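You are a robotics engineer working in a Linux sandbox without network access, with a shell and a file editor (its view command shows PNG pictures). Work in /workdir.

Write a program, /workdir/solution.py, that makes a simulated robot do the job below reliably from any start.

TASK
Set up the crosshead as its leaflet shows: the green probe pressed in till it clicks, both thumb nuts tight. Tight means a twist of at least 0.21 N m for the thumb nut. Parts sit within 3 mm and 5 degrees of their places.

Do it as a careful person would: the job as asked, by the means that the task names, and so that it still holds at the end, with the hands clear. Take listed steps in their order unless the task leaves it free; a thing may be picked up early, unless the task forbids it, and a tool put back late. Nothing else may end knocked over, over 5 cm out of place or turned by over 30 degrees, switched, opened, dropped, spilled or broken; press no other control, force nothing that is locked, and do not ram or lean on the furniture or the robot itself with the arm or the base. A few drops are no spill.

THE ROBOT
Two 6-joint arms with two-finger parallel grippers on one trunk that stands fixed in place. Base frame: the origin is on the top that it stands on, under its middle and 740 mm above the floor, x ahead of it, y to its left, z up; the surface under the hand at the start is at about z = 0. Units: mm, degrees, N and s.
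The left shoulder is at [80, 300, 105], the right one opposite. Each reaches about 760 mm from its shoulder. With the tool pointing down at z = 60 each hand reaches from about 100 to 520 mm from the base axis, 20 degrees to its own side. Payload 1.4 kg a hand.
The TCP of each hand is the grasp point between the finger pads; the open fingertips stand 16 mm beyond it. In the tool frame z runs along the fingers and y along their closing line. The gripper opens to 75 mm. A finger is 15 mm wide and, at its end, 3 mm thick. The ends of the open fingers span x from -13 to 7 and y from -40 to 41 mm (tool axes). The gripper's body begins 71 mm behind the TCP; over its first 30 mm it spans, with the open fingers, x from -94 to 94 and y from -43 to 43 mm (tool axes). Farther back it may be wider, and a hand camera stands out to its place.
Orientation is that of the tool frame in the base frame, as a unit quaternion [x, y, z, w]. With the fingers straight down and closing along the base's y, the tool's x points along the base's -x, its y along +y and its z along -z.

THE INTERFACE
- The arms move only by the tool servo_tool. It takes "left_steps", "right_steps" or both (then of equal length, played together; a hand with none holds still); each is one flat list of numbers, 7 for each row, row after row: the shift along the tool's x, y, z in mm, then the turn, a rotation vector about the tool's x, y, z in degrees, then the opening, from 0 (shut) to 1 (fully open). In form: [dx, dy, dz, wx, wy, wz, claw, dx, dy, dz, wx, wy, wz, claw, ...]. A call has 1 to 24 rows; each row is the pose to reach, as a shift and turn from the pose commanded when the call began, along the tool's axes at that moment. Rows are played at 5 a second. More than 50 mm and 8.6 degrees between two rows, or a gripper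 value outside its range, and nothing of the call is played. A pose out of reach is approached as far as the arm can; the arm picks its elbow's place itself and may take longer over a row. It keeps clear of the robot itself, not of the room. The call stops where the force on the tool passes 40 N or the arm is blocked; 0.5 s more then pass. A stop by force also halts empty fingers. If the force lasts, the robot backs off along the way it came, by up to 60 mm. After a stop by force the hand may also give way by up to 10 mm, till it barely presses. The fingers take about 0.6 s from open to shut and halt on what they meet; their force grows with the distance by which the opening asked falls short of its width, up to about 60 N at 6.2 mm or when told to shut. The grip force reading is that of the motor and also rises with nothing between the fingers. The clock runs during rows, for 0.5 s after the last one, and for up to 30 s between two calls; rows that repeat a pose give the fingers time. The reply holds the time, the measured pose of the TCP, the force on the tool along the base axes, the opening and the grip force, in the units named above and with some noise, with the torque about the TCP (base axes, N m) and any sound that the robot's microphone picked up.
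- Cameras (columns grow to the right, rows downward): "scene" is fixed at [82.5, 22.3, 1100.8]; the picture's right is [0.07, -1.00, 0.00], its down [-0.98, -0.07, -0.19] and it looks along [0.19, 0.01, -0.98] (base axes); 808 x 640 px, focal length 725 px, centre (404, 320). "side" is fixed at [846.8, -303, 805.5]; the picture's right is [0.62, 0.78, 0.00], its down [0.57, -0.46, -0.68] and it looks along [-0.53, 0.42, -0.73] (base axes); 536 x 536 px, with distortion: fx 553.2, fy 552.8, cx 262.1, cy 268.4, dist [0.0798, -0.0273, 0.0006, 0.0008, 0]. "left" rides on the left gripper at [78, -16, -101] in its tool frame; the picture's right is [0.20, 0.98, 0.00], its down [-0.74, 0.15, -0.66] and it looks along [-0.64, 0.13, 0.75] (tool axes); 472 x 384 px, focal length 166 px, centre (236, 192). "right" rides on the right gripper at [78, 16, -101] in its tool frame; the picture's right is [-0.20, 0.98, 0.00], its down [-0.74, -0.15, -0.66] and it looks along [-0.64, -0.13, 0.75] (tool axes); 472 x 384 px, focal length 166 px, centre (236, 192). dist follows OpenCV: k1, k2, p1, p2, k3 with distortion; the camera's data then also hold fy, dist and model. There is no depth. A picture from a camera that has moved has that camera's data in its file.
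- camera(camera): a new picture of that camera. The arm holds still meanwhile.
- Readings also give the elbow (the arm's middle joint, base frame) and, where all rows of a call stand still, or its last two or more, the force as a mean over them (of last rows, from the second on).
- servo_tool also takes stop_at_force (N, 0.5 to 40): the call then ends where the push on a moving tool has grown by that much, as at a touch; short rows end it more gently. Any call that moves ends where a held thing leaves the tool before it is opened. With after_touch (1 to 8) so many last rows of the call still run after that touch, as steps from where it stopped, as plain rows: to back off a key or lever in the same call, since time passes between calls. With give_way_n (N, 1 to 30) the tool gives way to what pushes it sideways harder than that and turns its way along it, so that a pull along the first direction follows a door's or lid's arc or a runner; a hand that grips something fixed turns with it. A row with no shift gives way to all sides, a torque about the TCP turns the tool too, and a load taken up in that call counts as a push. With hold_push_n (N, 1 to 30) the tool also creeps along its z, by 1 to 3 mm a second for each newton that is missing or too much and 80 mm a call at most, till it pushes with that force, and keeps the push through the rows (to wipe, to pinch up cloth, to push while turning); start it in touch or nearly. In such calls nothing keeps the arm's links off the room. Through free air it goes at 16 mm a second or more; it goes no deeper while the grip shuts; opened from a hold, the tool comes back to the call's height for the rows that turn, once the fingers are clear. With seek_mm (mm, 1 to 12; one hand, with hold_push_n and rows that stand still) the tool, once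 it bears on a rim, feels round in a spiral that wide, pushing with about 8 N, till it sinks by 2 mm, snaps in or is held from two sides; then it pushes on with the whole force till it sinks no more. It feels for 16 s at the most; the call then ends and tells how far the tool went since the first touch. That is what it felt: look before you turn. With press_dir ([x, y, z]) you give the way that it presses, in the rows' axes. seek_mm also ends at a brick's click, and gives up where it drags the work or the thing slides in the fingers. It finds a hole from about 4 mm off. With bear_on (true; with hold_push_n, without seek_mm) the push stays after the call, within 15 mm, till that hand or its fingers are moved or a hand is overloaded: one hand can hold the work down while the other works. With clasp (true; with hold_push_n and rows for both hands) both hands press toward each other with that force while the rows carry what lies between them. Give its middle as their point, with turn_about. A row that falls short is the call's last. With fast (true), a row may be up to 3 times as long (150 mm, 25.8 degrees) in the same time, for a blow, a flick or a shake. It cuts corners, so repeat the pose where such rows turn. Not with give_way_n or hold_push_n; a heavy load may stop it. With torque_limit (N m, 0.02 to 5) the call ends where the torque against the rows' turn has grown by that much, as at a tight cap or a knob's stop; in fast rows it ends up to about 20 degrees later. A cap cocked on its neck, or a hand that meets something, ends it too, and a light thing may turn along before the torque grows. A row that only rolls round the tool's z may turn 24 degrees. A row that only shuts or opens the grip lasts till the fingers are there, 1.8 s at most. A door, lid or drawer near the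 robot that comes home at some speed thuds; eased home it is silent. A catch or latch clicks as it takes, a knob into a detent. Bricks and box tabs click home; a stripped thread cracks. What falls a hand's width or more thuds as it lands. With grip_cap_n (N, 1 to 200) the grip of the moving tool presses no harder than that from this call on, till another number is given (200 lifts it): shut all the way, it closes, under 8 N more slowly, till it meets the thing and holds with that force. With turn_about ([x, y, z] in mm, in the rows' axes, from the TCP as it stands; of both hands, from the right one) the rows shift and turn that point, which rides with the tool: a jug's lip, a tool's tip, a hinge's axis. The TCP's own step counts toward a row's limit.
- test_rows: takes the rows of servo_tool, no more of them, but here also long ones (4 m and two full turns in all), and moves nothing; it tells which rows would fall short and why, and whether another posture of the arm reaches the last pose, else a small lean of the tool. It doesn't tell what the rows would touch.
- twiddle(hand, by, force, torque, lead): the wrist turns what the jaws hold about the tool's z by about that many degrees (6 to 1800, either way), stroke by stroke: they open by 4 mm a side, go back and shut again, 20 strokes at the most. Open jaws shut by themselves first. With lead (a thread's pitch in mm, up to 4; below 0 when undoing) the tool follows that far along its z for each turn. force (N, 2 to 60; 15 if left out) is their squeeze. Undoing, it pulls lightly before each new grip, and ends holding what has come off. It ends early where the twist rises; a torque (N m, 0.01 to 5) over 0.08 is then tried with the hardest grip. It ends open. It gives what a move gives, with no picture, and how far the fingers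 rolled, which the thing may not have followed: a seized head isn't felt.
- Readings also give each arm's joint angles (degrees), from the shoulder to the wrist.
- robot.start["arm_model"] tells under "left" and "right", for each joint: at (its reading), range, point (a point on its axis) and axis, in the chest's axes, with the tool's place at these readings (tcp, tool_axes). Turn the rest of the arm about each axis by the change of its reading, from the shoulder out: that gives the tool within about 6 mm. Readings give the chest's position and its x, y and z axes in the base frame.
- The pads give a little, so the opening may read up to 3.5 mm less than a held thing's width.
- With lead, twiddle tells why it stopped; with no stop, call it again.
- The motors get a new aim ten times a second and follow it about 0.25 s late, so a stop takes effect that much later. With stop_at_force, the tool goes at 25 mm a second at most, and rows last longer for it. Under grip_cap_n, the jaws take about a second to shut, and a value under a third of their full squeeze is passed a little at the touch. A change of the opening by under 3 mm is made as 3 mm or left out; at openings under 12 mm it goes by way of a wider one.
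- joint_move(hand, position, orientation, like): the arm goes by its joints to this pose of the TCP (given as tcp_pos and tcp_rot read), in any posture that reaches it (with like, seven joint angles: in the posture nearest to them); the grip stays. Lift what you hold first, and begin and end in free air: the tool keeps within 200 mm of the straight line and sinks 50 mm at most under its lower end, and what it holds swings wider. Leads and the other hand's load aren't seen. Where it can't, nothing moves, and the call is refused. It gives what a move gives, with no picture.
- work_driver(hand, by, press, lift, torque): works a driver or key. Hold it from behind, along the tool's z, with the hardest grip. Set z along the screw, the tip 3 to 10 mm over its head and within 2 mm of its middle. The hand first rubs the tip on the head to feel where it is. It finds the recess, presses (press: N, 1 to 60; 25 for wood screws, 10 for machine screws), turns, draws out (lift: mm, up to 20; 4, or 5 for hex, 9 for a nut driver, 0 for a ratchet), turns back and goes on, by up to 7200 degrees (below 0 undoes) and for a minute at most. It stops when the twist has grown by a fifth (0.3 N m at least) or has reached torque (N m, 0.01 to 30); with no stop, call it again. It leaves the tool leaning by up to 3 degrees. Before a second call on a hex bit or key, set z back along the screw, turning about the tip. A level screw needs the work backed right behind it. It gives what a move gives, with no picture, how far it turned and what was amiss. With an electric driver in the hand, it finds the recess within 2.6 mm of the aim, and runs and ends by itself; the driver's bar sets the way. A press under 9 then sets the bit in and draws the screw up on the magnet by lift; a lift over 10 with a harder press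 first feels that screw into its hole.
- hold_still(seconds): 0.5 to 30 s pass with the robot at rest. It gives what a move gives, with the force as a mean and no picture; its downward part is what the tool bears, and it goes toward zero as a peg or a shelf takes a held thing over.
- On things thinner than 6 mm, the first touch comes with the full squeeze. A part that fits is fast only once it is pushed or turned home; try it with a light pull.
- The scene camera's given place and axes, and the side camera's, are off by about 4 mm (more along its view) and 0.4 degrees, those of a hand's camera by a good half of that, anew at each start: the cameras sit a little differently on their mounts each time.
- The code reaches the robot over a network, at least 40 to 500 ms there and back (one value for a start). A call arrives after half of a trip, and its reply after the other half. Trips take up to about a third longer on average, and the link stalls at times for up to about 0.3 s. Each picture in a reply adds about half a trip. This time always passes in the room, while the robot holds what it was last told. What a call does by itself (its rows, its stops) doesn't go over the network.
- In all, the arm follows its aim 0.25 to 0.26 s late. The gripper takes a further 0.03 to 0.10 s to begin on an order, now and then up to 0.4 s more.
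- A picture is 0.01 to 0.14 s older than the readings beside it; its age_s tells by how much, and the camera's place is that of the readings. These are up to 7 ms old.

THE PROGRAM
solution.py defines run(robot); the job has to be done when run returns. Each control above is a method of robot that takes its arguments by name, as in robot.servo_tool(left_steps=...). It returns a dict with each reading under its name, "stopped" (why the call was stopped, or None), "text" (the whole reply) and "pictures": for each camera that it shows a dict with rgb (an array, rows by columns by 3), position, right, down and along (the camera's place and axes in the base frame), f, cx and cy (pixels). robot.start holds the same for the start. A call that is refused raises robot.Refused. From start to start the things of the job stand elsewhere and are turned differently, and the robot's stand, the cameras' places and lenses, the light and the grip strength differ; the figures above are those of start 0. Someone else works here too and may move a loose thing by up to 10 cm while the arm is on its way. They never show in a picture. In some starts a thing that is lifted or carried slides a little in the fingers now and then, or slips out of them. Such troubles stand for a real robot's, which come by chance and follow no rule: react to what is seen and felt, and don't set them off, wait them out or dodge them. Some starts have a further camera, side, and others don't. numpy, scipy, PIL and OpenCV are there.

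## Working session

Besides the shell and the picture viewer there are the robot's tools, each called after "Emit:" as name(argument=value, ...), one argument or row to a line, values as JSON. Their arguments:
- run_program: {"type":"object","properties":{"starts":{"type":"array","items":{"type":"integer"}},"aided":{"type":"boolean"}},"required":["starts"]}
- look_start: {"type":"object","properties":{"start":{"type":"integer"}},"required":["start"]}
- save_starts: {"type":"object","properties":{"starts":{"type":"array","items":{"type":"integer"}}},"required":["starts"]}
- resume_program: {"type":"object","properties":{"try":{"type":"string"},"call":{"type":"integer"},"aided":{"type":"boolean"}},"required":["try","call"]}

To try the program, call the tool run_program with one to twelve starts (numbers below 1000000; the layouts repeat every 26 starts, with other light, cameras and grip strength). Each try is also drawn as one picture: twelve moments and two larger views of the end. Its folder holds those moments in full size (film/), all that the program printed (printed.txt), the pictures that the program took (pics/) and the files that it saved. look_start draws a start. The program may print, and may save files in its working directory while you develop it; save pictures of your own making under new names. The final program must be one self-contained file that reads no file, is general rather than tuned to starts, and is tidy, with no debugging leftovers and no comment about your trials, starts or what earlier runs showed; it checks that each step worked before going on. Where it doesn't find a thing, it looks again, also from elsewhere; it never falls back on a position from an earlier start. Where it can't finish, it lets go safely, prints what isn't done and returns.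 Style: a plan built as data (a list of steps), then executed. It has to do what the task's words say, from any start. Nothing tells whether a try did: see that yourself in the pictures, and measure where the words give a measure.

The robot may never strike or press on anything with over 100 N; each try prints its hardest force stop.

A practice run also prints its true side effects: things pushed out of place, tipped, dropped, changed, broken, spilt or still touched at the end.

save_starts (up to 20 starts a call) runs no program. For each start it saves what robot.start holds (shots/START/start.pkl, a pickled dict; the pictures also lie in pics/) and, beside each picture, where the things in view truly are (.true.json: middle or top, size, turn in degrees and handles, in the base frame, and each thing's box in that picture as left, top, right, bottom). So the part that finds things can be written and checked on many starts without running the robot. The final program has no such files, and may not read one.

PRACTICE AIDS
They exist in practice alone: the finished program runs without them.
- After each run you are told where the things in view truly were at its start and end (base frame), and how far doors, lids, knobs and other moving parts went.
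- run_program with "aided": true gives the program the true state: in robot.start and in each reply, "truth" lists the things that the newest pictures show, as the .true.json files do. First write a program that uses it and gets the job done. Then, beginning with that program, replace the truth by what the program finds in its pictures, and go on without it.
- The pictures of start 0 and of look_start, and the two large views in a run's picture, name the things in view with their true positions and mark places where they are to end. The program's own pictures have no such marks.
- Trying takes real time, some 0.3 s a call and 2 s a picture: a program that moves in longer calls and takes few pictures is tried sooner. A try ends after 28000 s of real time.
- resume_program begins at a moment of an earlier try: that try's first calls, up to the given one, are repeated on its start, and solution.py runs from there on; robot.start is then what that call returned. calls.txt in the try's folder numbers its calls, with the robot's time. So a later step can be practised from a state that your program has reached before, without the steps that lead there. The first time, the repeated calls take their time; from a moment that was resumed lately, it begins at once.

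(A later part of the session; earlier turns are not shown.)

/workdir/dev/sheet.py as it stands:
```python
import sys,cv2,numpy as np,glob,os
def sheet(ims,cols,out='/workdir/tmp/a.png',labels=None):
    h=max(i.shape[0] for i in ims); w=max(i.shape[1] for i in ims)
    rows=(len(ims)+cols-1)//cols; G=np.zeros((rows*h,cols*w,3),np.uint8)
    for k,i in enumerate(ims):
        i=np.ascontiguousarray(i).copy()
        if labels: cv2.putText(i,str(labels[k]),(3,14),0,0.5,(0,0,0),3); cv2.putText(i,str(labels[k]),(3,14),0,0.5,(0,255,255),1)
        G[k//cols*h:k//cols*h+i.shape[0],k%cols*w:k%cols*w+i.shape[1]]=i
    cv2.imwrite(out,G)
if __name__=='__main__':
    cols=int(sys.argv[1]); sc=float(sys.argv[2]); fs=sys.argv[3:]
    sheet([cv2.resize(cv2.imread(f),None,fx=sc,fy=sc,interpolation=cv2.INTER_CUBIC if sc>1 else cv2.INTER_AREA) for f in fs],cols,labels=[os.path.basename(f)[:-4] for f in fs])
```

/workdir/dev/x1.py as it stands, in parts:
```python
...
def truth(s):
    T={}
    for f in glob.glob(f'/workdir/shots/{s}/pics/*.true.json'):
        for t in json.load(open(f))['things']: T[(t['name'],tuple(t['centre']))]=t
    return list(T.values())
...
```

```bash
cd /workdir; ls; cat src/a_geometry.py src/b_shapes.py
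```

```text
dev
pics
runs
shots
solution.py
src
start0
tmp
"""Sets up the extrusion crosshead as its leaflet shows.

Units are mm, degrees, N and s. A pose is a 4 x 4 matrix in the base frame.
"""
import itertools
from dataclasses import dataclass, field

import cv2
import numpy as np
from scipy.optimize import least_squares
from scipy.spatial.transform import Rotation

# ---------------------------------------------------------------- geometry

UP = np.array([0.0, 0.0, 1.0])
norm = np.linalg.norm


def unit(v):
    return v / np.maximum(norm(v, axis=-1, keepdims=True), 1e-9)


def about(axis, degrees):
    """Rotation matrices about a coordinate axis (0, 1 or 2), for one angle or many."""
    a = np.radians(degrees)
    i, j = (axis + 1) % 3, (axis + 2) % 3
    R = np.zeros(np.shape(a) + (3, 3))
    R[..., axis, axis] = 1
    R[..., i, i] = R[..., j, j] = np.cos(a)
    R[..., j, i] = np.sin(a)
    R[..., i, j] = -np.sin(a)
    return R


def pose(R=np.eye(3), p=(0, 0, 0)):
    T = np.zeros(np.broadcast_shapes(np.shape(R)[:-2], np.shape(p)[:-1]) + (4, 4))
    T[..., :3, :3], T[..., :3, 3], T[..., 3, 3] = R, p, 1
    return T


def inverse(T):
    return np.linalg.inv(T)


def carry(T, points):
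    return np.asarray(points, float) @ T[:3, :3].T + T[:3, 3]


def twist(d):
    """The pose of a shift and a rotation vector in degrees."""
    return pose(cv2.Rodrigues(np.radians(np.asarray(d[3:6], float)))[0], d[:3])


def untwist(T):
    turn = Rotation.from_matrix(T[..., :3, :3]).as_rotvec(degrees=True)
    return np.concatenate([T[..., :3, 3], turn], -1)


def shifted(T, shift):
    return pose(T[:3, :3], T[:3, 3] + shift)


def turned(T, rotation, point):
    """T turned by a rotation of the base frame about a point."""
    return pose(rotation @ T[:3, :3], point + rotation @ (T[:3, 3] - point))


def between(A, B, share):
    return A @ twist(untwist(inverse(A) @ B) * share)


def aligning(a, b):
    """The smallest rotation that takes direction a to direction b."""
    axis = np.cross(a, b)
    return cv2.Rodrigues(unit(axis) * np.arctan2(norm(axis), a @ b))[0]


def angle(a, b):
    return float(np.degrees(np.arctan2(norm(np.cross(a, b)), a @ b)))


def bearing(v):
    return float(np.degrees(np.arctan2(v[1], v[0])))


def flat(x, y, yaw=0.0, z=0.0):
    return pose(about(2, yaw), (x, y, z))


def spokes(count):
    a = np.arange(count) * 2 * np.pi / count
    return np.stack([np.cos(a), np.sin(a), 0 * a], 1)
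# ---------------------------------------------------------------- shapes


@dataclass
class Shape:
    """A solid made of upright cones and boxes, with the edges by which it is seen.

    A rim's or an outline's last number tells whether the picture is brighter
    outside it (1), inside it (-1) or either (0).
    """

    cones: tuple = ()     # x, y, z0, z1, r0, r1
    boxes: tuple = ()     # x, y, z0, z1, half x, half y
    bores: tuple = ()     # x, y, z0, z1, r
    rims: tuple = ()      # x, y, z, r, contrast
    outlines: tuple = ()  # z, half x, half y, contrast
    flanks: tuple = ()    # z0, z1, r0, r1
    spacing: float = 2.5

    def __post_init__(self):
        edges = [(np.zeros((0, 3)), np.zeros((0, 3)), 0)]
        for x, y, z, r, contrast in self.rims:
            out = spokes(int(np.clip(6.3 * r / self.spacing, 10, 48)))
            edges.append(((x, y, z) + r * out, np.cross(UP, out), contrast))
        for z, a, b, contrast in self.outlines:
            for out, half, length in zip(spokes(4), (a, b, a, b), (b, a, b, a)):
                along = np.cross(UP, out)
                s = np.linspace(2 - length, length - 2, int(length / self.spacing))[:, None]
                edges.append((z * UP + half * out + s * along, along + 0 * s, contrast))
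        self.points = np.vstack([e[0] for e in edges])
        self.tangents = np.vstack([e[1] for e in edges])
        self.contrasts = np.concatenate([np.full(len(e[0]), e[2]) for e in edges])
        self.radius = max([np.hypot(c[0], c[1]) + max(c[4:]) for c in self.cones]
                          + [np.hypot(abs(b[0]) + b[4], abs(b[1]) + b[5]) for b in self.boxes])
        self.height = max(s[3] for s in (*self.cones, *self.boxes))

    def distance(self, points):
        """How far points of the shape's frame lie outside it."""
        x, y, z = np.moveaxis(points, -1, 0)
        d = np.full(x.shape, 1e3)
        for cx, cy, z0, z1, r0, r1 in self.cones:
            r = r0 + (r1 - r0) * np.clip((z - z0) / (z1 - z0), 0, 1)
            d = np.minimum(d, corner(np.hypot(x - cx, y - cy) - r, np.maximum(z0 - z, z - z1)))
        for cx, cy, z0, z1, a, b in self.boxes:
            side = corner(np.abs(x - cx) - a, np.abs(y - cy) - b)
            d = np.minimum(d, corner(side, np.maximum(z0 - z, z - z1)))
        for cx, cy, z0, z1, r in self.bores:
            d = np.maximum(d, -np.maximum(np.hypot(x - cx, y - cy) - r, np.maximum(z0 - z, z - z1)))
        return d

    def edges(self, eye):
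        """Edge points, their tangents and contrasts, as seen from a point of the shape's frame."""
        points, tangents = [self.points], [self.tangents]
        for z0, z1, r0, r1 in self.flanks:
            slope = (r1 - r0) / (z1 - z0)
            cosine = (r0 + slope * (eye[2] - z0)) / max(np.hypot(eye[0], eye[1]), 1e-6)
            if abs(cosine) >= 1:
                continue
            s = np.linspace(1, z1 - z0 - 1, max(2, int(1.3 * (z1 - z0) / self.spacing)))[:, None]
            for sign in (1, -1):
                out = about(2, bearing(eye) + sign * np.degrees(np.arccos(cosine)))[:, 0]
                points.append((r0 + slope * s) * out + (z0 + s) * UP)
                tangents.append(unit(UP + slope * out) + 0 * s)
        points = np.vstack(points)
        return points, np.vstack(tangents), np.r_[self.contrasts, np.zeros(len(points) - len(self.points))]


def corner(a, b):
    return np.hypot(np.maximum(a, 0), np.maximum(b, 0)) + np.minimum(np.maximum(a, b), 0)


def turned_shape(steps, bores=(), rims=(), flanks=(), spacing=2.0):
    """A shape of revolution: steps are (z0, z1, r0, r1), bores (z0, z1, r), rims (z, r)."""
    return Shape(cones=[(0, 0, *s) for s in steps], bores=[(0, 0, *b) for b in bores],
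                 rims=[(0, 0, z, r, 0) for z, r in rims], flanks=flanks, spacing=spacing)


TOP = 68.0
STUD_TOP = TOP + 80
HEATER_HOLES = [(40, 40), (40, -40), (-40, 40), (-40, -40)]
STUDS = [(0, 42), (0, -42)]
PROBE_HOLE = (-42, 0)

BLOCK = Shape(
    cones=[(x, y, TOP, STUD_TOP, 4, 4) for x, y in STUDS],
    boxes=[(0, 0, 0, 8, 73, 85.3), (0, 0, 0, TOP, 58, 58), (75, 0, 12, TOP - 2, 17, 26)],
    bores=[(0, 0, TOP - 30, TOP + 1, 21.7), (*PROBE_HOLE, TOP - 26, TOP + 1, 2.6)]
    + [(x, y, TOP - 38, TOP + 1, 5) for x, y in HEATER_HOLES],
    rims=[(0, 0, TOP, 21.7, 1), (*PROBE_HOLE, TOP, 2.56, 1)]
    + [(x, y, TOP, 4.92, 1) for x, y in HEATER_HOLES],
    outlines=[(TOP, 58, 58, -1), (8, 73, 85.3, 0)])

SHAPES = {
    "sleeve": turned_shape([(0, 30, 21, 21), (30, 40, 27, 27)], [(29, 41, 12.5)], [(39.3, 27), (40, 13.1)]),
    "guider": turned_shape([(0, 10, 12, 12), (10, 20, 15, 15), (20, 43, 11.1, 2.9)], [],
                           [(10.2, 15), (19.9, 15), (20, 11.1), (43, 2.9)], [(10, 20, 15, 15), (20, 43, 11.1, 2.9)]),
    "ring": turned_shape([(0, 16, 27, 27)], [(-1, 17, 15.6)], [(0.3, 27), (0, 15.6), (15.2, 27), (16, 15.9)],
                         [(0, 16, 27, 27)]),
    "carrier": turned_shape([(0, 5, 15, 15), (5, 22, 27, 27)], [(-1, 23, 11.5), (12, 23, 16.5)],
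                            [(5.2, 27), (21.3, 27), (22, 16.6)], [(5, 22, 27, 27)]),
    "die": turned_shape([(0, 17, 16, 16), (17, 26, 9, 9)], [], [(17, 16), (26, 8.6), (26, 2.3)]),
    "heater": turned_shape([(0, 37, 4.6, 4.6), (37, 58, 8, 8)], [], [(36.9, 8), (57, 8), (58, 4.3)],
                           [(0, 37, 4.7, 4.7), (37, 57, 8, 8)], 1.5),
    "probe": turned_shape([(0, 22, 2.2, 2.2), (22, 46, 7, 7)], [], [(22, 7), (45.5, 7)], [(22, 46, 7, 7)], 1.5),
    "plate": Shape(boxes=[(0, 0, 0, 10, 58, 21)], bores=[(0, 0, -1, 11, 10.5), (42, 0, -1, 11, 4.6), (-42, 0, -1, 11, 4.6)],
                   rims=[(0, 0, 10, 10.5, 0), (42, 0, 10, 4.6, 0), (-42, 0, 10, 4.6, 0)],
                   outlines=[(10, 58, 21, 0), (0, 58, 21, 0)]),
    "collar": turned_shape([(0, 9, 11, 11)], [(-1, 10, 4.4)], [(8.8, 11), (9, 4.4)], spacing=1.5),
    "nut": turned_shape([(0, 4, 8, 8), (4, 14, 15, 15)], [(-1, 15, 4)], [(5, 15), (13.1, 15), (14, 4.1)],
                        [(4, 13, 15, 15)]),
}
```

```bash
cd /workdir; cat src/c_sight.py src/d_kinematics.py; cat dev/lib.py dev/x0.py
```

```text
# ---------------------------------------------------------------- pictures


def sample(image, uv, mode=cv2.INTER_LINEAR):
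    """The image's values at an array of pixel positions."""
    shape = uv.shape[:-1]
    uv = uv.reshape(-1, 2).astype(np.float32)
    grid = np.resize(uv, (len(uv) // 1024 + 1, 1024, 2))
    values = cv2.remap(image, grid, None, mode, borderMode=cv2.BORDER_REPLICATE)
    return values.reshape((-1,) + image.shape[2:])[:len(uv)].reshape(shape + image.shape[2:])


def camera_pose(picture):
    u, _, v = np.linalg.svd(np.array([picture[k] for k in ("right", "down", "along")], float).T)
    return pose(u @ v, picture["position"])


class View:
    """A picture, the best known pose of its camera, and the solids that hide part of it."""

    def __init__(self, picture, T, hiders=()):
        self.T, self.hiders = T, list(hiders)
        self.focal = np.array([picture["f"], picture.get("fy", picture["f"])])
        self.centre = np.array([picture["cx"], picture["cy"]]) - 0.5
        rgb = np.asarray(picture["rgb"], np.float32)
        if picture.get("dist") is not None:
            K = np.array([[self.focal[0], 0, self.centre[0]], [0, self.focal[1], self.centre[1]], [0, 0, 1]])
            rgb = cv2.undistort(rgb, K, np.array(picture["dist"], float))
        self.rgb = cv2.GaussianBlur(rgb, (0, 0), 0.6)
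        r, g, b = np.moveaxis(self.rgb, -1, 0)
        self.tones = np.dstack([(r + g + b) / 3, 1.3 * (r - g), 0.6 * (r + g) - 1.2 * b])
        self.size = np.array(rgb.shape[1::-1])

    def pixels(self, points):
        """Pixel positions of points of the camera's frame."""
        return self.centre + self.focal * points[..., :2] / np.maximum(points[..., 2:], 1)

    def project(self, points):
        return self.pixels(carry(inverse(self.T), points))

    def inside(self, uv, border=3):
        return ((uv > border) & (uv < self.size - 1 - border)).all(-1)

    def on_level(self, uv, z):
        """Where the rays through pixels meet a level plane."""
        rays = np.concatenate([(uv - self.centre) / self.focal, np.ones_like(uv[..., :1])], -1) @ self.T[:3, :3].T
        return self.T[:3, 3] + rays * (z - self.T[2, 3]) / np.minimum(rays[..., 2:], -1e-3)

    def hidden(self, points, solids, margin):
        """Which points of the base frame lie behind one of the solids, given as (shape, pose)."""
        eye = self.T[:3, 3]
        rays, length = unit(eye - points), norm(eye - points, axis=1)
        found = np.zeros(len(points), bool)
        for shape, T in solids:
            middle = carry(T, UP * shape.height / 2)
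            reach = np.hypot(shape.radius, shape.height / 2) + max(margin, 0)
            along = ((middle - points) * rays).sum(1)
            near = (norm(middle - points - along[:, None] * rays, axis=1) < reach) & (along > -reach) & ~found
            if near.any():
                s = along[near, None] + np.arange(-reach, reach, 2.0)
                d = shape.distance(carry(inverse(T), points[near, None] + s[..., None] * rays[near, None]))
                found[near] = ((d < np.minimum(margin, s / 3 - 0.7)) & (s > 0) & (s < length[near, None] - 20)).any(1)
        return found


@dataclass
class Fit:
    """Where a shape was seen, and how well its edges agreed with the picture."""

    T: np.ndarray
    shift: np.ndarray
    agreement: float
    count: int
    information: np.ndarray


class Outline:
    """The edges of a shape that a view should show if the shape stood near a pose."""

    def __init__(self, view, shape, T, others=()):
        points, tangents, contrasts = shape.edges(carry(inverse(T), view.T[:3, 3]))
        placed = carry(T, points)
        seen = view.inside(view.project(placed)) & ~view.hidden(placed, [(shape, T)], -0.3)
        seen &= ~view.hidden(placed, [*view.hiders, *others], 1.5)
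        self.view, self.points, self.tangents, self.contrasts = view, points[seen], tangents[seen], contrasts[seen]

    def at(self, T):
        """Pixel positions and normals of the edges, for one pose of the shape or many."""
        M = inverse(self.view.T) @ T
        R = np.swapaxes(M[..., :3, :3], -1, -2)
        points = self.points @ R + M[..., None, :3, 3]
        uv = self.view.pixels(points)
        along = unit(self.view.pixels(points + 0.1 * self.tangents @ R) - uv)
        return uv, np.stack([-along[..., 1], along[..., 0]], -1)

    def strength(self, step):
        """Edge strength of steps in tone across the edges (first axis: the edges)."""
        contrast = self.contrasts.reshape((-1,) + (1,) * (step.ndim - 2))
        return np.where(contrast == 0, norm(step, axis=-1), contrast * step[..., 0])

    def scores(self, poses, blur):
        """How well each pose lays the edges on steps of the picture, from 0 to 1."""
        tones = cv2.GaussianBlur(self.view.tones, (0, 0), blur)
        uv, normal = (np.swapaxes(a, 0, 1) for a in self.at(poses))
        along = normal[..., ::-1] * (1, -1)
        across, beside = (sample(tones, uv + blur * d) - sample(tones, uv - blur * d) for d in (normal, along))
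        return np.tanh(np.maximum(self.strength(across) - norm(beside, axis=-1), 0) / 18).mean(0)

    def measure(self, T, reach):
        """For each edge point the offset of the nearest clear step, and whether there is one."""
        uv, normal = self.at(T)
        s = np.arange(-reach - 1, reach + 1.01, 0.5)
        tones = sample(self.view.tones, uv[:, None] + normal[:, None] * s[:, None], cv2.INTER_CUBIC)
        g, s = self.strength(tones[:, 2:] - tones[:, :-2]), s[2:-2]
        before, peak, after = g[:, :-2], g[:, 1:-1], g[:, 2:]
        merit = np.where((peak >= before) & (peak > after), np.minimum(peak, 12 + 0.3 * peak), 0)
        i, k = np.arange(len(g)), (merit * np.exp(-(s / reach) ** 2)).argmax(1)
        before, peak, after = before[i, k], peak[i, k], after[i, k]
        offset = s[k] + 0.25 * np.clip((before - after) / np.minimum(before - 2 * peak + after, -1e-6), -1, 1)
        return uv + normal * offset[:, None], normal, np.where(merit[i, k] > 4, np.minimum(peak / 15, 1), 0)


def fit_shape(view, shape, T, spread, pivot=None, start=None, others=(), reaches=(3, 2, 1.5, 1.5)):
    """Fits a shape's edges to a view.

    The shape is expected at T, give or take `spread` along and about the axes of `pivot`.
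    """
    pivot = T if pivot is None else pivot
    tail, spread = inverse(pivot) @ T, np.maximum(spread, 1e-3)
    x = np.zeros(6) if start is None else untwist(inverse(pivot) @ start @ inverse(tail))
    outline = Outline(view, shape, pivot @ twist(x) @ tail, others)
    if len(outline.points) < 12:
        return Fit(T, x, 0.0, 0, np.zeros((6, 6)))
    for reach in reaches:
        target, normal, weight = outline.measure(pivot @ twist(x) @ tail, reach)
        for scale in (reach / 2, reach / 3, reach / 4):
            poses = np.array([pivot @ twist(x + d) @ tail for d in np.vstack([np.zeros(6), 0.01 * np.eye(6)])])
            errors = ((outline.at(poses)[0] - target) * normal).sum(-1)
            error, J = errors[0], (errors[1:] - errors[0]).T / 0.01
            w = weight / (1 + (error / scale) ** 2) ** 2
            information = J.T @ (w[:, None] * J)
            x = x - np.linalg.solve(information + np.diag(spread ** -2.0), J.T @ (w * error) + x / spread ** 2)
    agreement = float(np.mean(np.sqrt(weight) * (np.abs(error) < 0.7)))
    return Fit(pivot @ twist(x) @ tail, x, agreement, len(error), information)


def search_shape(view, shape, T, spread, guesses, blur=1.2, tries=3, **options):
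    """Fits a shape from the best few of many guessed poses."""
    outline = Outline(view, shape, T, options.get("others", ()))
    if len(outline.points) < 12:
        return Fit(T, np.zeros(6), 0.0, 0, np.zeros((6, 6)))
    scores, middles = outline.scores(guesses, blur), view.project(guesses[:, :3, 3])
    fits = []
    for _ in range(tries):
        best = scores.argmax()
        fits.append(fit_shape(view, shape, T, spread, start=guesses[best], **options))
        scores[norm(middles - middles[best], axis=1) < 2.5 * blur] = -1
    return max(fits, key=lambda f: f.agreement * min(1, f.count / (0.7 * len(outline.points))))
# ---------------------------------------------------------------- the arm's build

SHOULDER_OUT, UPPER_ARM, FOREARM, WRIST = 20.0, 264.0, np.array([-60.0, 0.0, 245.0]), 74.0
HAND = np.array([44.05, 0.0, 166.3])
OPENING = 75.0
MOVING_JOINTS = [0, 1, 3, 4, 5, 6]


class Chain:
    """Forward and inverse kinematics of one arm, for one posture or many."""

    def __init__(self, start, side):
        model = start["arm_model"][side]
        self.sign = float(np.sign(model["axis"][0][2]))
        self.base = np.array([*model["point"][0][:2], start["chest position"][2]])
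        self.low, self.high = np.array(model["range"])[MOVING_JOINTS].T

    def links(self, q):
        """The shoulder, elbow and wrist points and the tool's pose."""
        q = np.moveaxis(np.asarray(q, float), -1, 0)
        turn = about(2, self.sign * q[0])
        shoulder = self.base + SHOULDER_OUT * turn[..., 0]
        elbow = shoulder + UPPER_ARM * (turn @ about(1, q[1]))[..., 2]
        wrist = elbow + turn @ about(1, q[1] + q[2]) @ FOREARM
        pitched = turn @ about(1, q[1] + q[2] + q[3])
        R = pitched @ about(0, self.sign * (q[4] - 90)) @ about(2, self.sign * q[5])
        return shoulder, elbow, wrist, pose(R, wrist + WRIST * pitched[..., 2] + R @ HAND)

    def forward(self, q):
        return self.links(q)[3]

    def backward(self, T):
        """The joint angles for a tool pose; NaN where the arm is too short."""
        R = T[..., :3, :3]
        x, y, z = np.moveaxis(T[..., :3, 3] - R @ HAND - self.base, -1, 0)
        turn = np.degrees(np.arctan2(y, x))
        M = about(2, -turn) @ R
        yaw = np.degrees(np.arcsin(np.clip(-M[..., 1, 2], -1, 1)))
        pitch = (np.degrees(np.arctan2(M[..., 0, 2], M[..., 2, 2])) + 45) % 360 - 45
        rest = about(0, -yaw) @ about(1, -pitch) @ M
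        roll = np.degrees(np.arctan2(rest[..., 1, 0], rest[..., 0, 0]))
        out = np.hypot(x, y) - SHOULDER_OUT - WRIST * np.sin(np.radians(pitch))
        up = z - WRIST * np.cos(np.radians(pitch))
        fore = norm(FOREARM)
        cosine = (out ** 2 + up ** 2 - UPPER_ARM ** 2 - fore ** 2) / (2 * UPPER_ARM * fore)
        bend = np.arccos(np.where(np.abs(cosine) < 1, cosine, np.nan))
        lean = np.degrees(np.arctan2(out, up) - np.arctan2(fore * np.sin(bend), UPPER_ARM + fore * np.cos(bend)))
        elbow = np.degrees(bend + np.arctan2(-FOREARM[0], FOREARM[2]))
        return np.stack([self.sign * turn, lean, elbow, pitch - lean - elbow,
                         90 + self.sign * yaw, self.sign * roll], -1)

    def slack(self, q):
        """Degrees left to the nearest end of a joint's range or to a straight elbow."""
        room = np.minimum(np.minimum(q - self.low, self.high - q).min(-1), (q[..., 2] - 16) / 3)
        return np.where(np.isnan(room), -90.0, room)
import glob as _g, sys as _s
_s.path.insert(0,'/workdir/dev')
for _f in sorted(_g.glob('/workdir/src/*.py')): exec(compile(open(_f).read(),_f,'exec'))
import pickle, json, os, glob, time
from sheet import sheet
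from x1 import truth, start, loadlog, loadpics
np.set_printoptions(precision=2,suppress=True,linewidth=200)
def overlay(view,items,centre=None,half=40,k=5):
    """items: (shape,T,colour)"""
    c=view.project(carry(items[0][1],UP*items[0][0].height/2)) if centre is None else centre
    M=np.array([[k,0,k*(half-c[0])],[0,k,k*(half-c[1])]],float)
    im=cv2.warpAffine((255*(np.clip(view.rgb,0,255)/255)**.75).astype(np.uint8)[:,:,::-1].copy(),M,(int(2*half*k),int(2*half*k)),flags=cv2.INTER_CUBIC)
    for sh,T,col in items:
        o=Outline(view,sh,T,[(a,b) for a,b,_ in items if b is not T])
        if len(o.points):
            for p in o.at(T)[0]@M[:,:2].T+M[:,2]: cv2.circle(im,tuple(np.round(p*4).astype(int)),5,col,-1,cv2.LINE_AA,2)
    return im
"""exploration helpers"""
import numpy as np, pickle, cv2, json, os
from scipy.spatial.transform import Rotation as Rot
def Rx(a): return Rot.from_rotvec([np.radians(a),0,0]).as_matrix()
def Ry(a): return Rot.from_rotvec([0,np.radians(a),0]).as_matrix()
def Rz(a): return Rot.from_rotvec([0,0,np.radians(a)]).as_matrix()
def pose(R,p):
    T=np.eye(4); T[:3,:3]=R; T[:3,3]=p; return T
inv=np.linalg.inv
SG={'left':-1,'right':1}
BASE={'left':np.array([60,300,105.]),'right':np.array([60,-300,105.])}
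L1,FA,FB,L3,TX,TZ=264.,245.,60.,74.,44.05,166.3
LO=np.array([-148,-88,2,-88,2,-118.]);HI=np.array([173,118,175,88,178,118.])
def fk(h,q):
    s=SG[h]; A=Rz(s*q[0]); B=A@Ry(q[1]); C=B@Ry(q[2]); D=C@Ry(q[3]); E=D@Rx(s*(q[4]-90))@Rz(s*q[5])
    return pose(E,BASE[h]+A@[20,0,0]+B@[0,0,L1]+C@[-FB,0,FA]+D@[0,0,L3]+E@[TX,0,TZ])
def ik(h,T):
    s=SG[h]; R=T[:3,:3]; W=T[:3,3]-R@[TX,0,TZ]-BASE[h]
    a=np.degrees(np.arctan2(W[1],W[0])); M=Rz(-a)@R
    z=M[:,2]; yaw=np.degrees(np.arcsin(-z[1])); pit=np.degrees(np.arctan2(z[0],z[2]))
    if pit<-45: pit+=360
    N=(Ry(pit)@Rx(yaw)).T@M; roll=np.degrees(np.arctan2(N[1,0],N[0,0]))
    r=np.hypot(W[0],W[1])-20-L3*np.sin(np.radians(pit)); v=W[2]-L3*np.cos(np.radians(pit))
    L2=np.hypot(FA,FB); c=(r*r+v*v-L1*L1-L2*L2)/(2*L1*L2)
    if abs(c)>1: return None
    e=np.degrees(np.arccos(c)); q2=np.degrees(np.arctan2(r,v)-np.arctan2(L2*np.sin(np.radians(e)),L1+L2*c))
    q3=e+np.degrees(np.arctan2(FB,FA))
    return np.array([s*a,q2,q3,pit-q2-q3,90+s*yaw,s*roll])
def ok(h,T,m=2):
    q=ik(h,T); return q is not None and (q>LO+m).all() and (q<HI-m).all()
def tool(h,p,tilt=0,roll=0,head=None):
    p=np.array(p,float)
    if head is None: head=np.degrees(np.arctan2(*(p-BASE[h])[[1,0]]))
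    return pose(Rz(head)@Ry(180-tilt)@Rz(roll),p)
def rd(r,h): return pose(Rot.from_quat(r[h+'_tcp_rot']).as_matrix(),r[h+'_tcp_pos'])
def qs(r,h): return np.array(r[h+'_joint angles'])[[0,1,3,4,5,6]]
def delta(A,B):
    D=inv(A)@B; return np.r_[D[:3,3],np.degrees(Rot.from_matrix(D[:3,:3]).as_rotvec())]
def apply(A,d): return A@pose(Rot.from_rotvec(np.radians(d[3:6])).as_matrix(),d[:3])
class Bot:
    def __init__(s,robot):
        s.r=robot; s.last=robot.start; s.cmd={h:rd(s.last,h) for h in SG}; s.grip={h:s.last[h+'_width']/75 for h in SG}; s.log=[]; s.n=0
    def call(s,name,**k):
        r=getattr(s.r,name)(**k); s.n+=1
        if 'clock' in r: s.last=r
        s.log.append(dict(n=s.n,name=name,args=k,reply={a:b for a,b in r.items() if a!='text'},last={a:b for a,b in s.last.items() if a not in('text','pictures','truth')},cmd={h:s.cmd[h].copy() for h in SG}))
        if r.get('stopped'): print('STOP',s.n,r['stopped'])
        return r
    def jm(s,h,T):
        s.cmd[h]=T.copy()
        return s.call('joint_move',hand=h,position=[float(x) for x in T[:3,3]],orientation=[float(x) for x in Rot.from_matrix(T[:3,:3]).as_quat()])
    def rows(s,h,Ts,grip=None,**k):
        if grip is not None: s.grip[h]=grip
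        r=None
        for i in range(0,len(Ts),24):
            c=s.cmd[h]; st=[float(x) for T in Ts[i:i+24] for x in np.r_[delta(c,T),min(1,s.grip[h])]]
            s.cmd[h]=Ts[i:i+24][-1].copy()
            r=s.call('servo_tool',**{h+'_steps':st},**k)
            if r['stopped']: break
        return r
    def line(s,h,T,step=25,hold=0,**k):
        d=delta(s.cmd[h],T); n=int(max(1,np.ceil(max(np.linalg.norm(d[:3])/step,np.linalg.norm(d[3:])/7))))
        return s.rows(h,[apply(s.cmd[h],d*(i+1)/n) for i in range(n)]+[T]*hold,**k)
    def joints(s,h,T,hold=1,**k):
        a,b=ik(h,s.cmd[h]),ik(h,T); n=int(np.ceil(max(1,np.abs(b-a).sum()/6,np.linalg.norm(T[:3,3]-s.cmd[h][:3,3])/25)))
        return s.rows(h,[fk(h,a+(b-a)*(i+1)/n) for i in range(n)]+[T]*hold,**k)
    def pic(s,c): return s.call('camera',camera=c)['pictures'][c]
    def save(s): pickle.dump(s.log,open('log.pkl','wb'))
    def show(s,h,tag=''):
        r=s.last; np.set_printoptions(precision=2,suppress=True,linewidth=200)
        q=ik(h,s.cmd[h])
        print(tag,s.n,'pos',np.array(r[h+'_tcp_pos']),'dp',np.array(r[h+'_tcp_pos'])-s.cmd[h][:3,3],'dq',None if q is None else qs(r,h)-q,'F',r[h+'_contact_force'],'w',r[h+'_width'])
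```

View /workdir/start0/pics/000_scene.png

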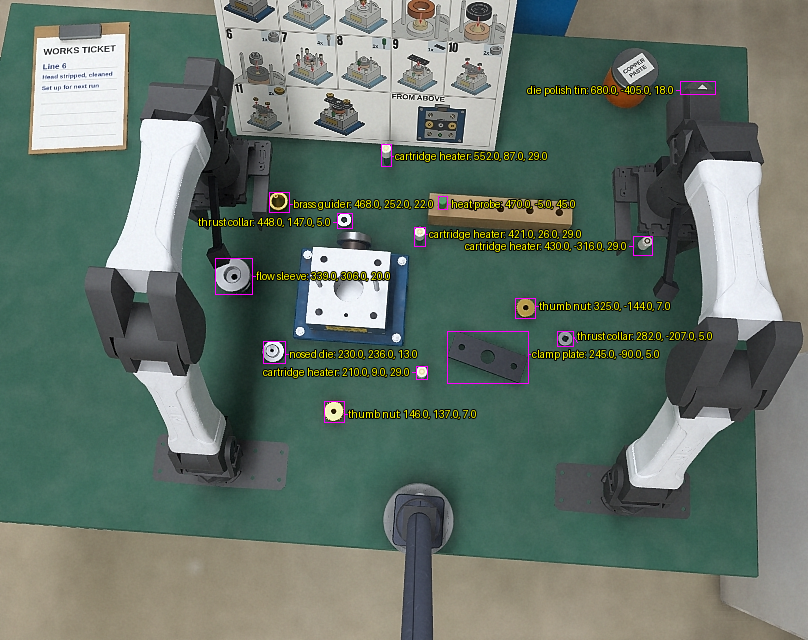

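```bash
cd /workdir; cat dev/x1.py dev/sheet.py dev/cal4.py dev/calstudy.py; python -c "
import sys; sys.path.insert(0,'dev')
from lib import *
t=truth(0)
for x in t: print(x)
"; ls runs runs/005_start0
```

```text
from x0 import *
import glob
from sheet import sheet
np.set_printoptions(precision=2,suppress=True,linewidth=200)
def camT(P):
    R=np.array([P['right'],P['down'],P['along']],float).T; u,_,v=np.linalg.svd(R); return pose(u@v,P['position'])
def proj(P,X,T=None):
    T=camT(P) if T is None else T
    v=(np.asarray(X,float)-T[:3,3])@T[:3,:3]; x,y=v[...,0]/v[...,2],v[...,1]/v[...,2]
    if P.get('dist') is not None:
        k1,k2,p1,p2,k3=P['dist']; r=x*x+y*y; g=1+r*(k1+r*(k2+r*k3))
        x,y=x*g+2*p1*x*y+p2*(r+2*x*x),y*g+p1*(r+2*y*y)+2*p2*x*y
    return np.stack([P['cx']-.5+P['f']*x,P['cy']-.5+P.get('fy',P['f'])*y],-1)
def sample(img,uv,interp=cv2.INTER_CUBIC):
    uv=uv.astype(np.float32); return cv2.remap(img,uv[...,0],uv[...,1],interp)
def truth(s):
    T={}
    for f in glob.glob(f'/workdir/shots/{s}/pics/*.true.json'):
        for t in json.load(open(f))['things']: T[(t['name'],tuple(t['centre']))]=t
    return list(T.values())
def start(s): return pickle.load(open(f'/workdir/shots/{s}/start.pkl','rb'))
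def blockT(s):
    pr=[t for t in truth(s) if t['name']=='heat probe'][0]; R=Rz(pr['yaw']+90)
    return pose(R,np.r_[pr['centre'][:2],0]+R@[-160,140,0])
def loadlog(run):
    out=[]
    for e in pickle.load(open(f'{run}/log.pkl','rb')):
        for c,P in e['reply'].get('pictures',{}).items(): out.append(dict(P,name=c,last=e['last'],n=e['n'],cmd=e['cmd'],truth=e['reply'].get('truth')))
    return out
def loadpics(run):
    out=[]
    for f in sorted(glob.glob(f'{run}/pics/*[tde].json')):
        if 'true' in f: continue
        P=json.load(open(f)); P['rgb']=cv2.imread(f[:-4]+'png')[:,:,::-1].copy(); P['name']=f[:-5].split('_')[-1]; P['id']=os.path.basename(f)[:-5]; out.append(P)
    return out
def facing(P,p,half=45,px=300,T=None):
    T=camT(P) if T is None else T
    d=np.array(p)-T[:3,3]; d/=np.linalg.norm(d); r=np.cross(d,[0,0,1]); r/=np.linalg.norm(r); dn=np.cross(d,r)
    g=(np.arange(px)-px/2+.5)*2*half/px
    return sample(P['rgb'][:,:,::-1].copy(),proj(P,p+g[None,:,None]*r+g[:,None,None]*dn,T))
import sys,cv2,numpy as np,glob,os
def sheet(ims,cols,out='/workdir/tmp/a.png',labels=None):
    h=max(i.shape[0] for i in ims); w=max(i.shape[1] for i in ims)
    rows=(len(ims)+cols-1)//cols; G=np.zeros((rows*h,cols*w,3),np.uint8)
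    for k,i in enumerate(ims):
        i=np.ascontiguousarray(i).copy()
        if labels: cv2.putText(i,str(labels[k]),(3,14),0,0.5,(0,0,0),3); cv2.putText(i,str(labels[k]),(3,14),0,0.5,(0,255,255),1)
        G[k//cols*h:k//cols*h+i.shape[0],k%cols*w:k%cols*w+i.shape[1]]=i
    cv2.imwrite(out,G)
if __name__=='__main__':
    cols=int(sys.argv[1]); sc=float(sys.argv[2]); fs=sys.argv[3:]
    sheet([cv2.resize(cv2.imread(f),None,fx=sc,fy=sc,interpolation=cv2.INTER_CUBIC if sc>1 else cv2.INTER_AREA) for f in fs],cols,labels=[os.path.basename(f)[:-4] for f in fs])
from lib import *
import sys
def links(ch,q,dl):
    q=q.T; turn=about(2,ch.sign*q[0]); sh=ch.base+(20+dl[0])*turn[...,0]; el=sh+(264+dl[1])*(turn@about(1,q[1]))[...,2]; wr=el+turn@about(1,q[1]+q[2])@(FOREARM*(1+dl[2]/252))
    p=turn@about(1,q[1]+q[2]+q[3]); R=p@about(0,ch.sign*(q[4]-90))@about(2,ch.sign*q[5]); return pose(R,wr+(74+dl[3])*p[...,2]+R@HAND+dl[4]*p[...,0]+dl[5]*p[...,1])
GR=['joint','tool','flex','mount','base','len','lash']
def study(s,fn,B0,run,sets):
  out=pickle.load(open(fn,'rb')); S=start(s); log=pickle.load(open(run+'/log.pkl','rb'))
  for h,(mount,obs) in out.items():
    ch=Chain(S,h); Q=np.array([o['q'] for o in obs])
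    sg={e['n']:np.tanh((ch.backward(e['cmd'][h])-np.array(e['last'][h+'_joint angles'])[MOVING_JOINTS])/.15) for e in log}; Sg=np.array([sg[o['id']] for o in obs])
    sh,el,wr,T=ch.links(Q); r=lambda p:np.linalg.norm((p-ch.base)[:,:2],axis=1); g=T[:,:3,3]+T[:,:3,:3]@[-44,0,-130]
    m=[(1.3,(r(sh)+r(el))/2),(1.0,(r(el)+r(wr))/2),(.4,r(wr)),(1.0,r(g))]
    Gv=np.stack([0*Q[:,0],sum(a*(b-r(sh)) for a,b in m),sum(a*(b-r(el)) for a,b in m[1:]),1.0*(r(g)-r(wr)),np.sin(np.radians(Q[:,4]-90))*40,0*Q[:,0]],1)*9.81e-3
    X=np.vstack([o['X'] for o in obs]); idx=np.concatenate([np.full(len(o['X']),i) for i,o in enumerate(obs)]); tg=np.vstack([o['tg'] for o in obs]); nn=np.vstack([o['n'] for o in obs]); cnt=np.bincount(idx)
    b=np.array([o['kind']=='block' for o in obs]); OT=np.array([o.get('T',np.eye(4)) for o in obs])
    for name in sets:
        use=[GR.index(k) for k in name.split('+')]
        sig=np.r_[[3.]*6,[5.]*3,[3.]*3,[1.]*6,[2.]*3,[.3]*3,[5.]*3,[1.]*3,[3.]*6,[.5]*6,5,5,3,1]; mask=np.r_[np.repeat([k in use for k in range(7)],6),[True]*4]
        def res(y,per=False):
            x=np.zeros(46); x[mask]=y; C=twist(x[24:30]*[0,0,0,1,1,1]); C=pose(p=ch.base+x[24:27])@C@pose(p=-ch.base)
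            Tc=C@links(ch,Q+x[:6]+Gv*x[12:18]+Sg*x[36:42],x[30:36])@twist(x[6:12])@mount@twist(x[18:24]); O=OT.copy(); O[b]=flat(B0[0]+x[42],B0[1]+x[43],B0[2]+x[45],x[44])
            M=(inverse(Tc)@O)[idx]; Y=np.einsum('nij,nj->ni',M[:,:3,:3],X)+M[:,:3,3]; e=((obs[0]['centre']+obs[0]['focal']*Y[:,:2]/Y[:,2:]-tg)*nn).sum(1)
            if per: return np.sqrt(np.bincount(idx,e*e)/cnt)
            return np.r_[e*2/np.sqrt(cnt[idx]),y/sig[mask]]
        r_=least_squares(res,np.zeros(mask.sum()),loss='soft_l1',f_scale=.2,max_nfev=25); p=res(r_.x,True)
        print(s,h,name,'block %.2f parts %.2f'%(np.median(p[b]) if b.any() else 0,np.median(p[~b])),' | '.join(' '.join('%.1f'%v if abs(v)>.95 else '%.2f'%v for v in r_.x[i:i+6]) for i in range(0,len(r_.x),6)))
if __name__=='__main__':
    s=int(sys.argv[1]); study(s,f'../tmp/cal{s}.pkl',(328,123,0),f'../runs/008_start{s}',sys.argv[2:])
from lib import *
NAME={'flow sleeve':'sleeve','brass guider':'guider','melt ring':'ring','die carrier':'carrier','nosed die':'die','thrust collar':'collar','cartridge heater':'heater','thumb nut':'nut','clamp plate':'plate','heat probe':'probe'}
def reading(r,h): return pose(Rotation.from_quat(r[h+'_tcp_rot']).as_matrix(),r[h+'_tcp_pos'])
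def gather(s,L,B):
    S=start(s); out={}
    for h in ('left','right'):
        ch=Chain(S,h); mount=inverse(reading(S,h))@camera_pose(S['pictures'][h]); obs=[]
        for P in L:
            if P['name']!=h: continue
            v=View(P,camera_pose(P)); Tt=v.T@inverse(mount); q=ch.backward(Tt)
            c=carry(inverse(v.T),carry(B,UP*TOP)); uv=v.pixels(c)
            if 60<c[2]<330 and 50<uv[0]<420 and 30<uv[1]<165:
                g=np.arange(-7,7.1,.5); G=np.array([v.T@twist([0,0,0,a,b,r])@inverse(v.T)@B for a in g for b in g for r in (-3,0,3)])
                f=search_shape(v,BLOCK,B,np.array([10,10,10,5,5,5.]),G,blur=1.5,pivot=Tt,reaches=(5,3,2,1.5,1.5))
                if f.agreement>.6: obs.append(dict(P=P,q=q,kind='block',rel=inverse(v.T)@f.T,shape=BLOCK,f=f,v=v))
            for t in truth(s):
                if t['name'] not in NAME or t['name']=='heat probe': continue
                T=flat(*t['centre'][:2],t['yaw']); c=carry(inverse(v.T),t['centre']); uv=v.pixels(c)
                if not(50<c[2]<230 and 35<uv[0]<435 and 30<uv[1]<155): continue
                g=np.arange(-24,24.1,1.5); G=np.array([shifted(T,(x,y,z)) for x in g for y in g for z in (0,)]); sh=SHAPES[NAME[t['name']]]
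                f=search_shape(v,sh,T,np.array([15,15,6,2,2,3.]),G)
                if f.agreement>.7: obs.append(dict(P=P,q=q,kind=NAME[t['name']],T=T,rel=inverse(v.T)@f.T,shape=sh,f=f,v=v))
        for o in obs:
            ol=Outline(o['v'],o['shape'],o['f'].T); tg,n,w=ol.measure(o['f'].T,1.5); e=((ol.at(o['f'].T)[0]-tg)*n).sum(1); m=(np.abs(e)<.7)&(w>.5)
            o.update(X=ol.points[m],tg=tg[m],n=n[m],id=o['P'].get('id'),focal=o['v'].focal,centre=o['v'].centre); del o['v'],o['P'],o['f'],o['shape']
        out[h]=(mount,obs)
    return out
if __name__=='__main__':
    L=loadpics('../runs/005_start0')+[P for P in loadpics('../runs/006_start0') if not P['id'].startswith('000')]
    out=gather(0,L,flat(328,123)); pickle.dump(out,open('../tmp/cal0.pkl','wb')); print({h:(len(o[1]),sum(x['kind']=='block' for x in o[1])) for h,o in out.items()}); print(out['left'][0].round(3),out['right'][0].round(3))
{'name': 'flow sleeve', 'centre': [339.0, 306.0, 20.0], 'size': [54.0, 54.0, 40.0], 'yaw': -126.0, 'tilt': 0, 'foot_top_z': [0.0, 40.0], 'box': [233, 52, 292, 122]}
{'name': 'brass guider', 'centre': [468.0, 252.0, 22.0], 'size': [30.0, 30.0, 43.0], 'yaw': -176.0, 'tilt': 0, 'foot_top_z': [0.0, 43.0], 'box': [187, 165, 206, 191]}
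{'name': 'melt ring', 'centre': [242.0, 438.0, 8.0], 'size': [54.0, 54.0, 16.0], 'yaw': 2.0, 'tilt': 0, 'foot_top_z': [0.0, 16.0], 'box': [404, 0, 472, 42]}
{'name': 'die carrier', 'centre': [524.0, 328.0, 11.0], 'size': [54.0, 54.0, 22.0], 'yaw': 9.0, 'tilt': 0, 'foot_top_z': [0.0, 22.0], 'box': [220, 197, 252, 225]}
{'name': 'nosed die', 'centre': [230.0, 236.0, 13.0], 'size': [32.0, 32.0, 26.0], 'yaw': -85.0, 'tilt': 0, 'foot_top_z': [0.0, 26.0]}
{'name': 'clamp plate', 'centre': [245.0, -90.0, 5.0], 'size': [116.0, 42.0, 10.0], 'yaw': -106.0, 'tilt': 0, 'foot_top_z': [0.0, 10.0]}
{'name': 'thrust collar', 'centre': [448.0, 147.0, 5.0], 'size': [22.0, 22.0, 9.0], 'yaw': 154.0, 'tilt': 0, 'foot_top_z': [0.0, 9.0], 'box': [108, 135, 130, 154]}
{'name': 'thrust collar', 'centre': [282.0, -207.0, 5.0], 'size': [22.0, 22.0, 9.0], 'yaw': 37.0, 'tilt': 0, 'foot_top_z': [0.0, 9.0]}
{'name': 'cartridge heater', 'centre': [552.0, 87.0, 29.0], 'size': [16.0, 16.0, 58.0], 'yaw': -161.0, 'tilt': 0, 'foot_top_z': [0.0, 58.0], 'box': [60, 190, 97, 221]}
{'name': 'cartridge heater', 'centre': [210.0, 9.0, 29.0], 'size': [16.0, 16.0, 58.0], 'yaw': -168.0, 'tilt': 0, 'foot_top_z': [0.0, 58.0]}
{'name': 'cartridge heater', 'centre': [421.0, 26.0, 29.0], 'size': [16.0, 16.0, 58.0], 'yaw': 98.0, 'tilt': 0, 'foot_top_z': [0.0, 58.0], 'box': [0, 92, 8, 103]}
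{'name': 'cartridge heater', 'centre': [430.0, -316.0, 29.0], 'size': [16.0, 16.0, 58.0], 'yaw': 170.0, 'tilt': 0, 'foot_top_z': [0.0, 58.0]}
{'name': 'thumb nut', 'centre': [325.0, -144.0, 7.0], 'size': [30.0, 30.0, 14.0], 'yaw': 171.0, 'tilt': 0, 'foot_top_z': [0.0, 14.0]}
{'name': 'thumb nut', 'centre': [146.0, 137.0, 7.0], 'size': [30.0, 30.0, 14.0], 'yaw': -137.0, 'tilt': 0, 'foot_top_z': [0.0, 14.0]}
{'name': 'heat probe', 'centre': [470.0, -5.0, 45.0], 'size': [14.0, 14.0, 46.0], 'yaw': -90.0, 'tilt': 0, 'foot_top_z': [22.0, 68.0]}
{'name': 'die polish tin', 'centre': [680.0, -405.0, 18.0], 'size': [59.0, 59.0, 35.0], 'yaw': -42.0, 'tilt': 0, 'foot_top_z': [0.0, 35.0]}
runs:
002_start1
004_start0
005_start0
006_start0
007_start0
008_start16
008_start22
009_start16

runs/005_start0:
calls.txt
film
film.png
log.pkl
pics
printed.txt
solution.py
```

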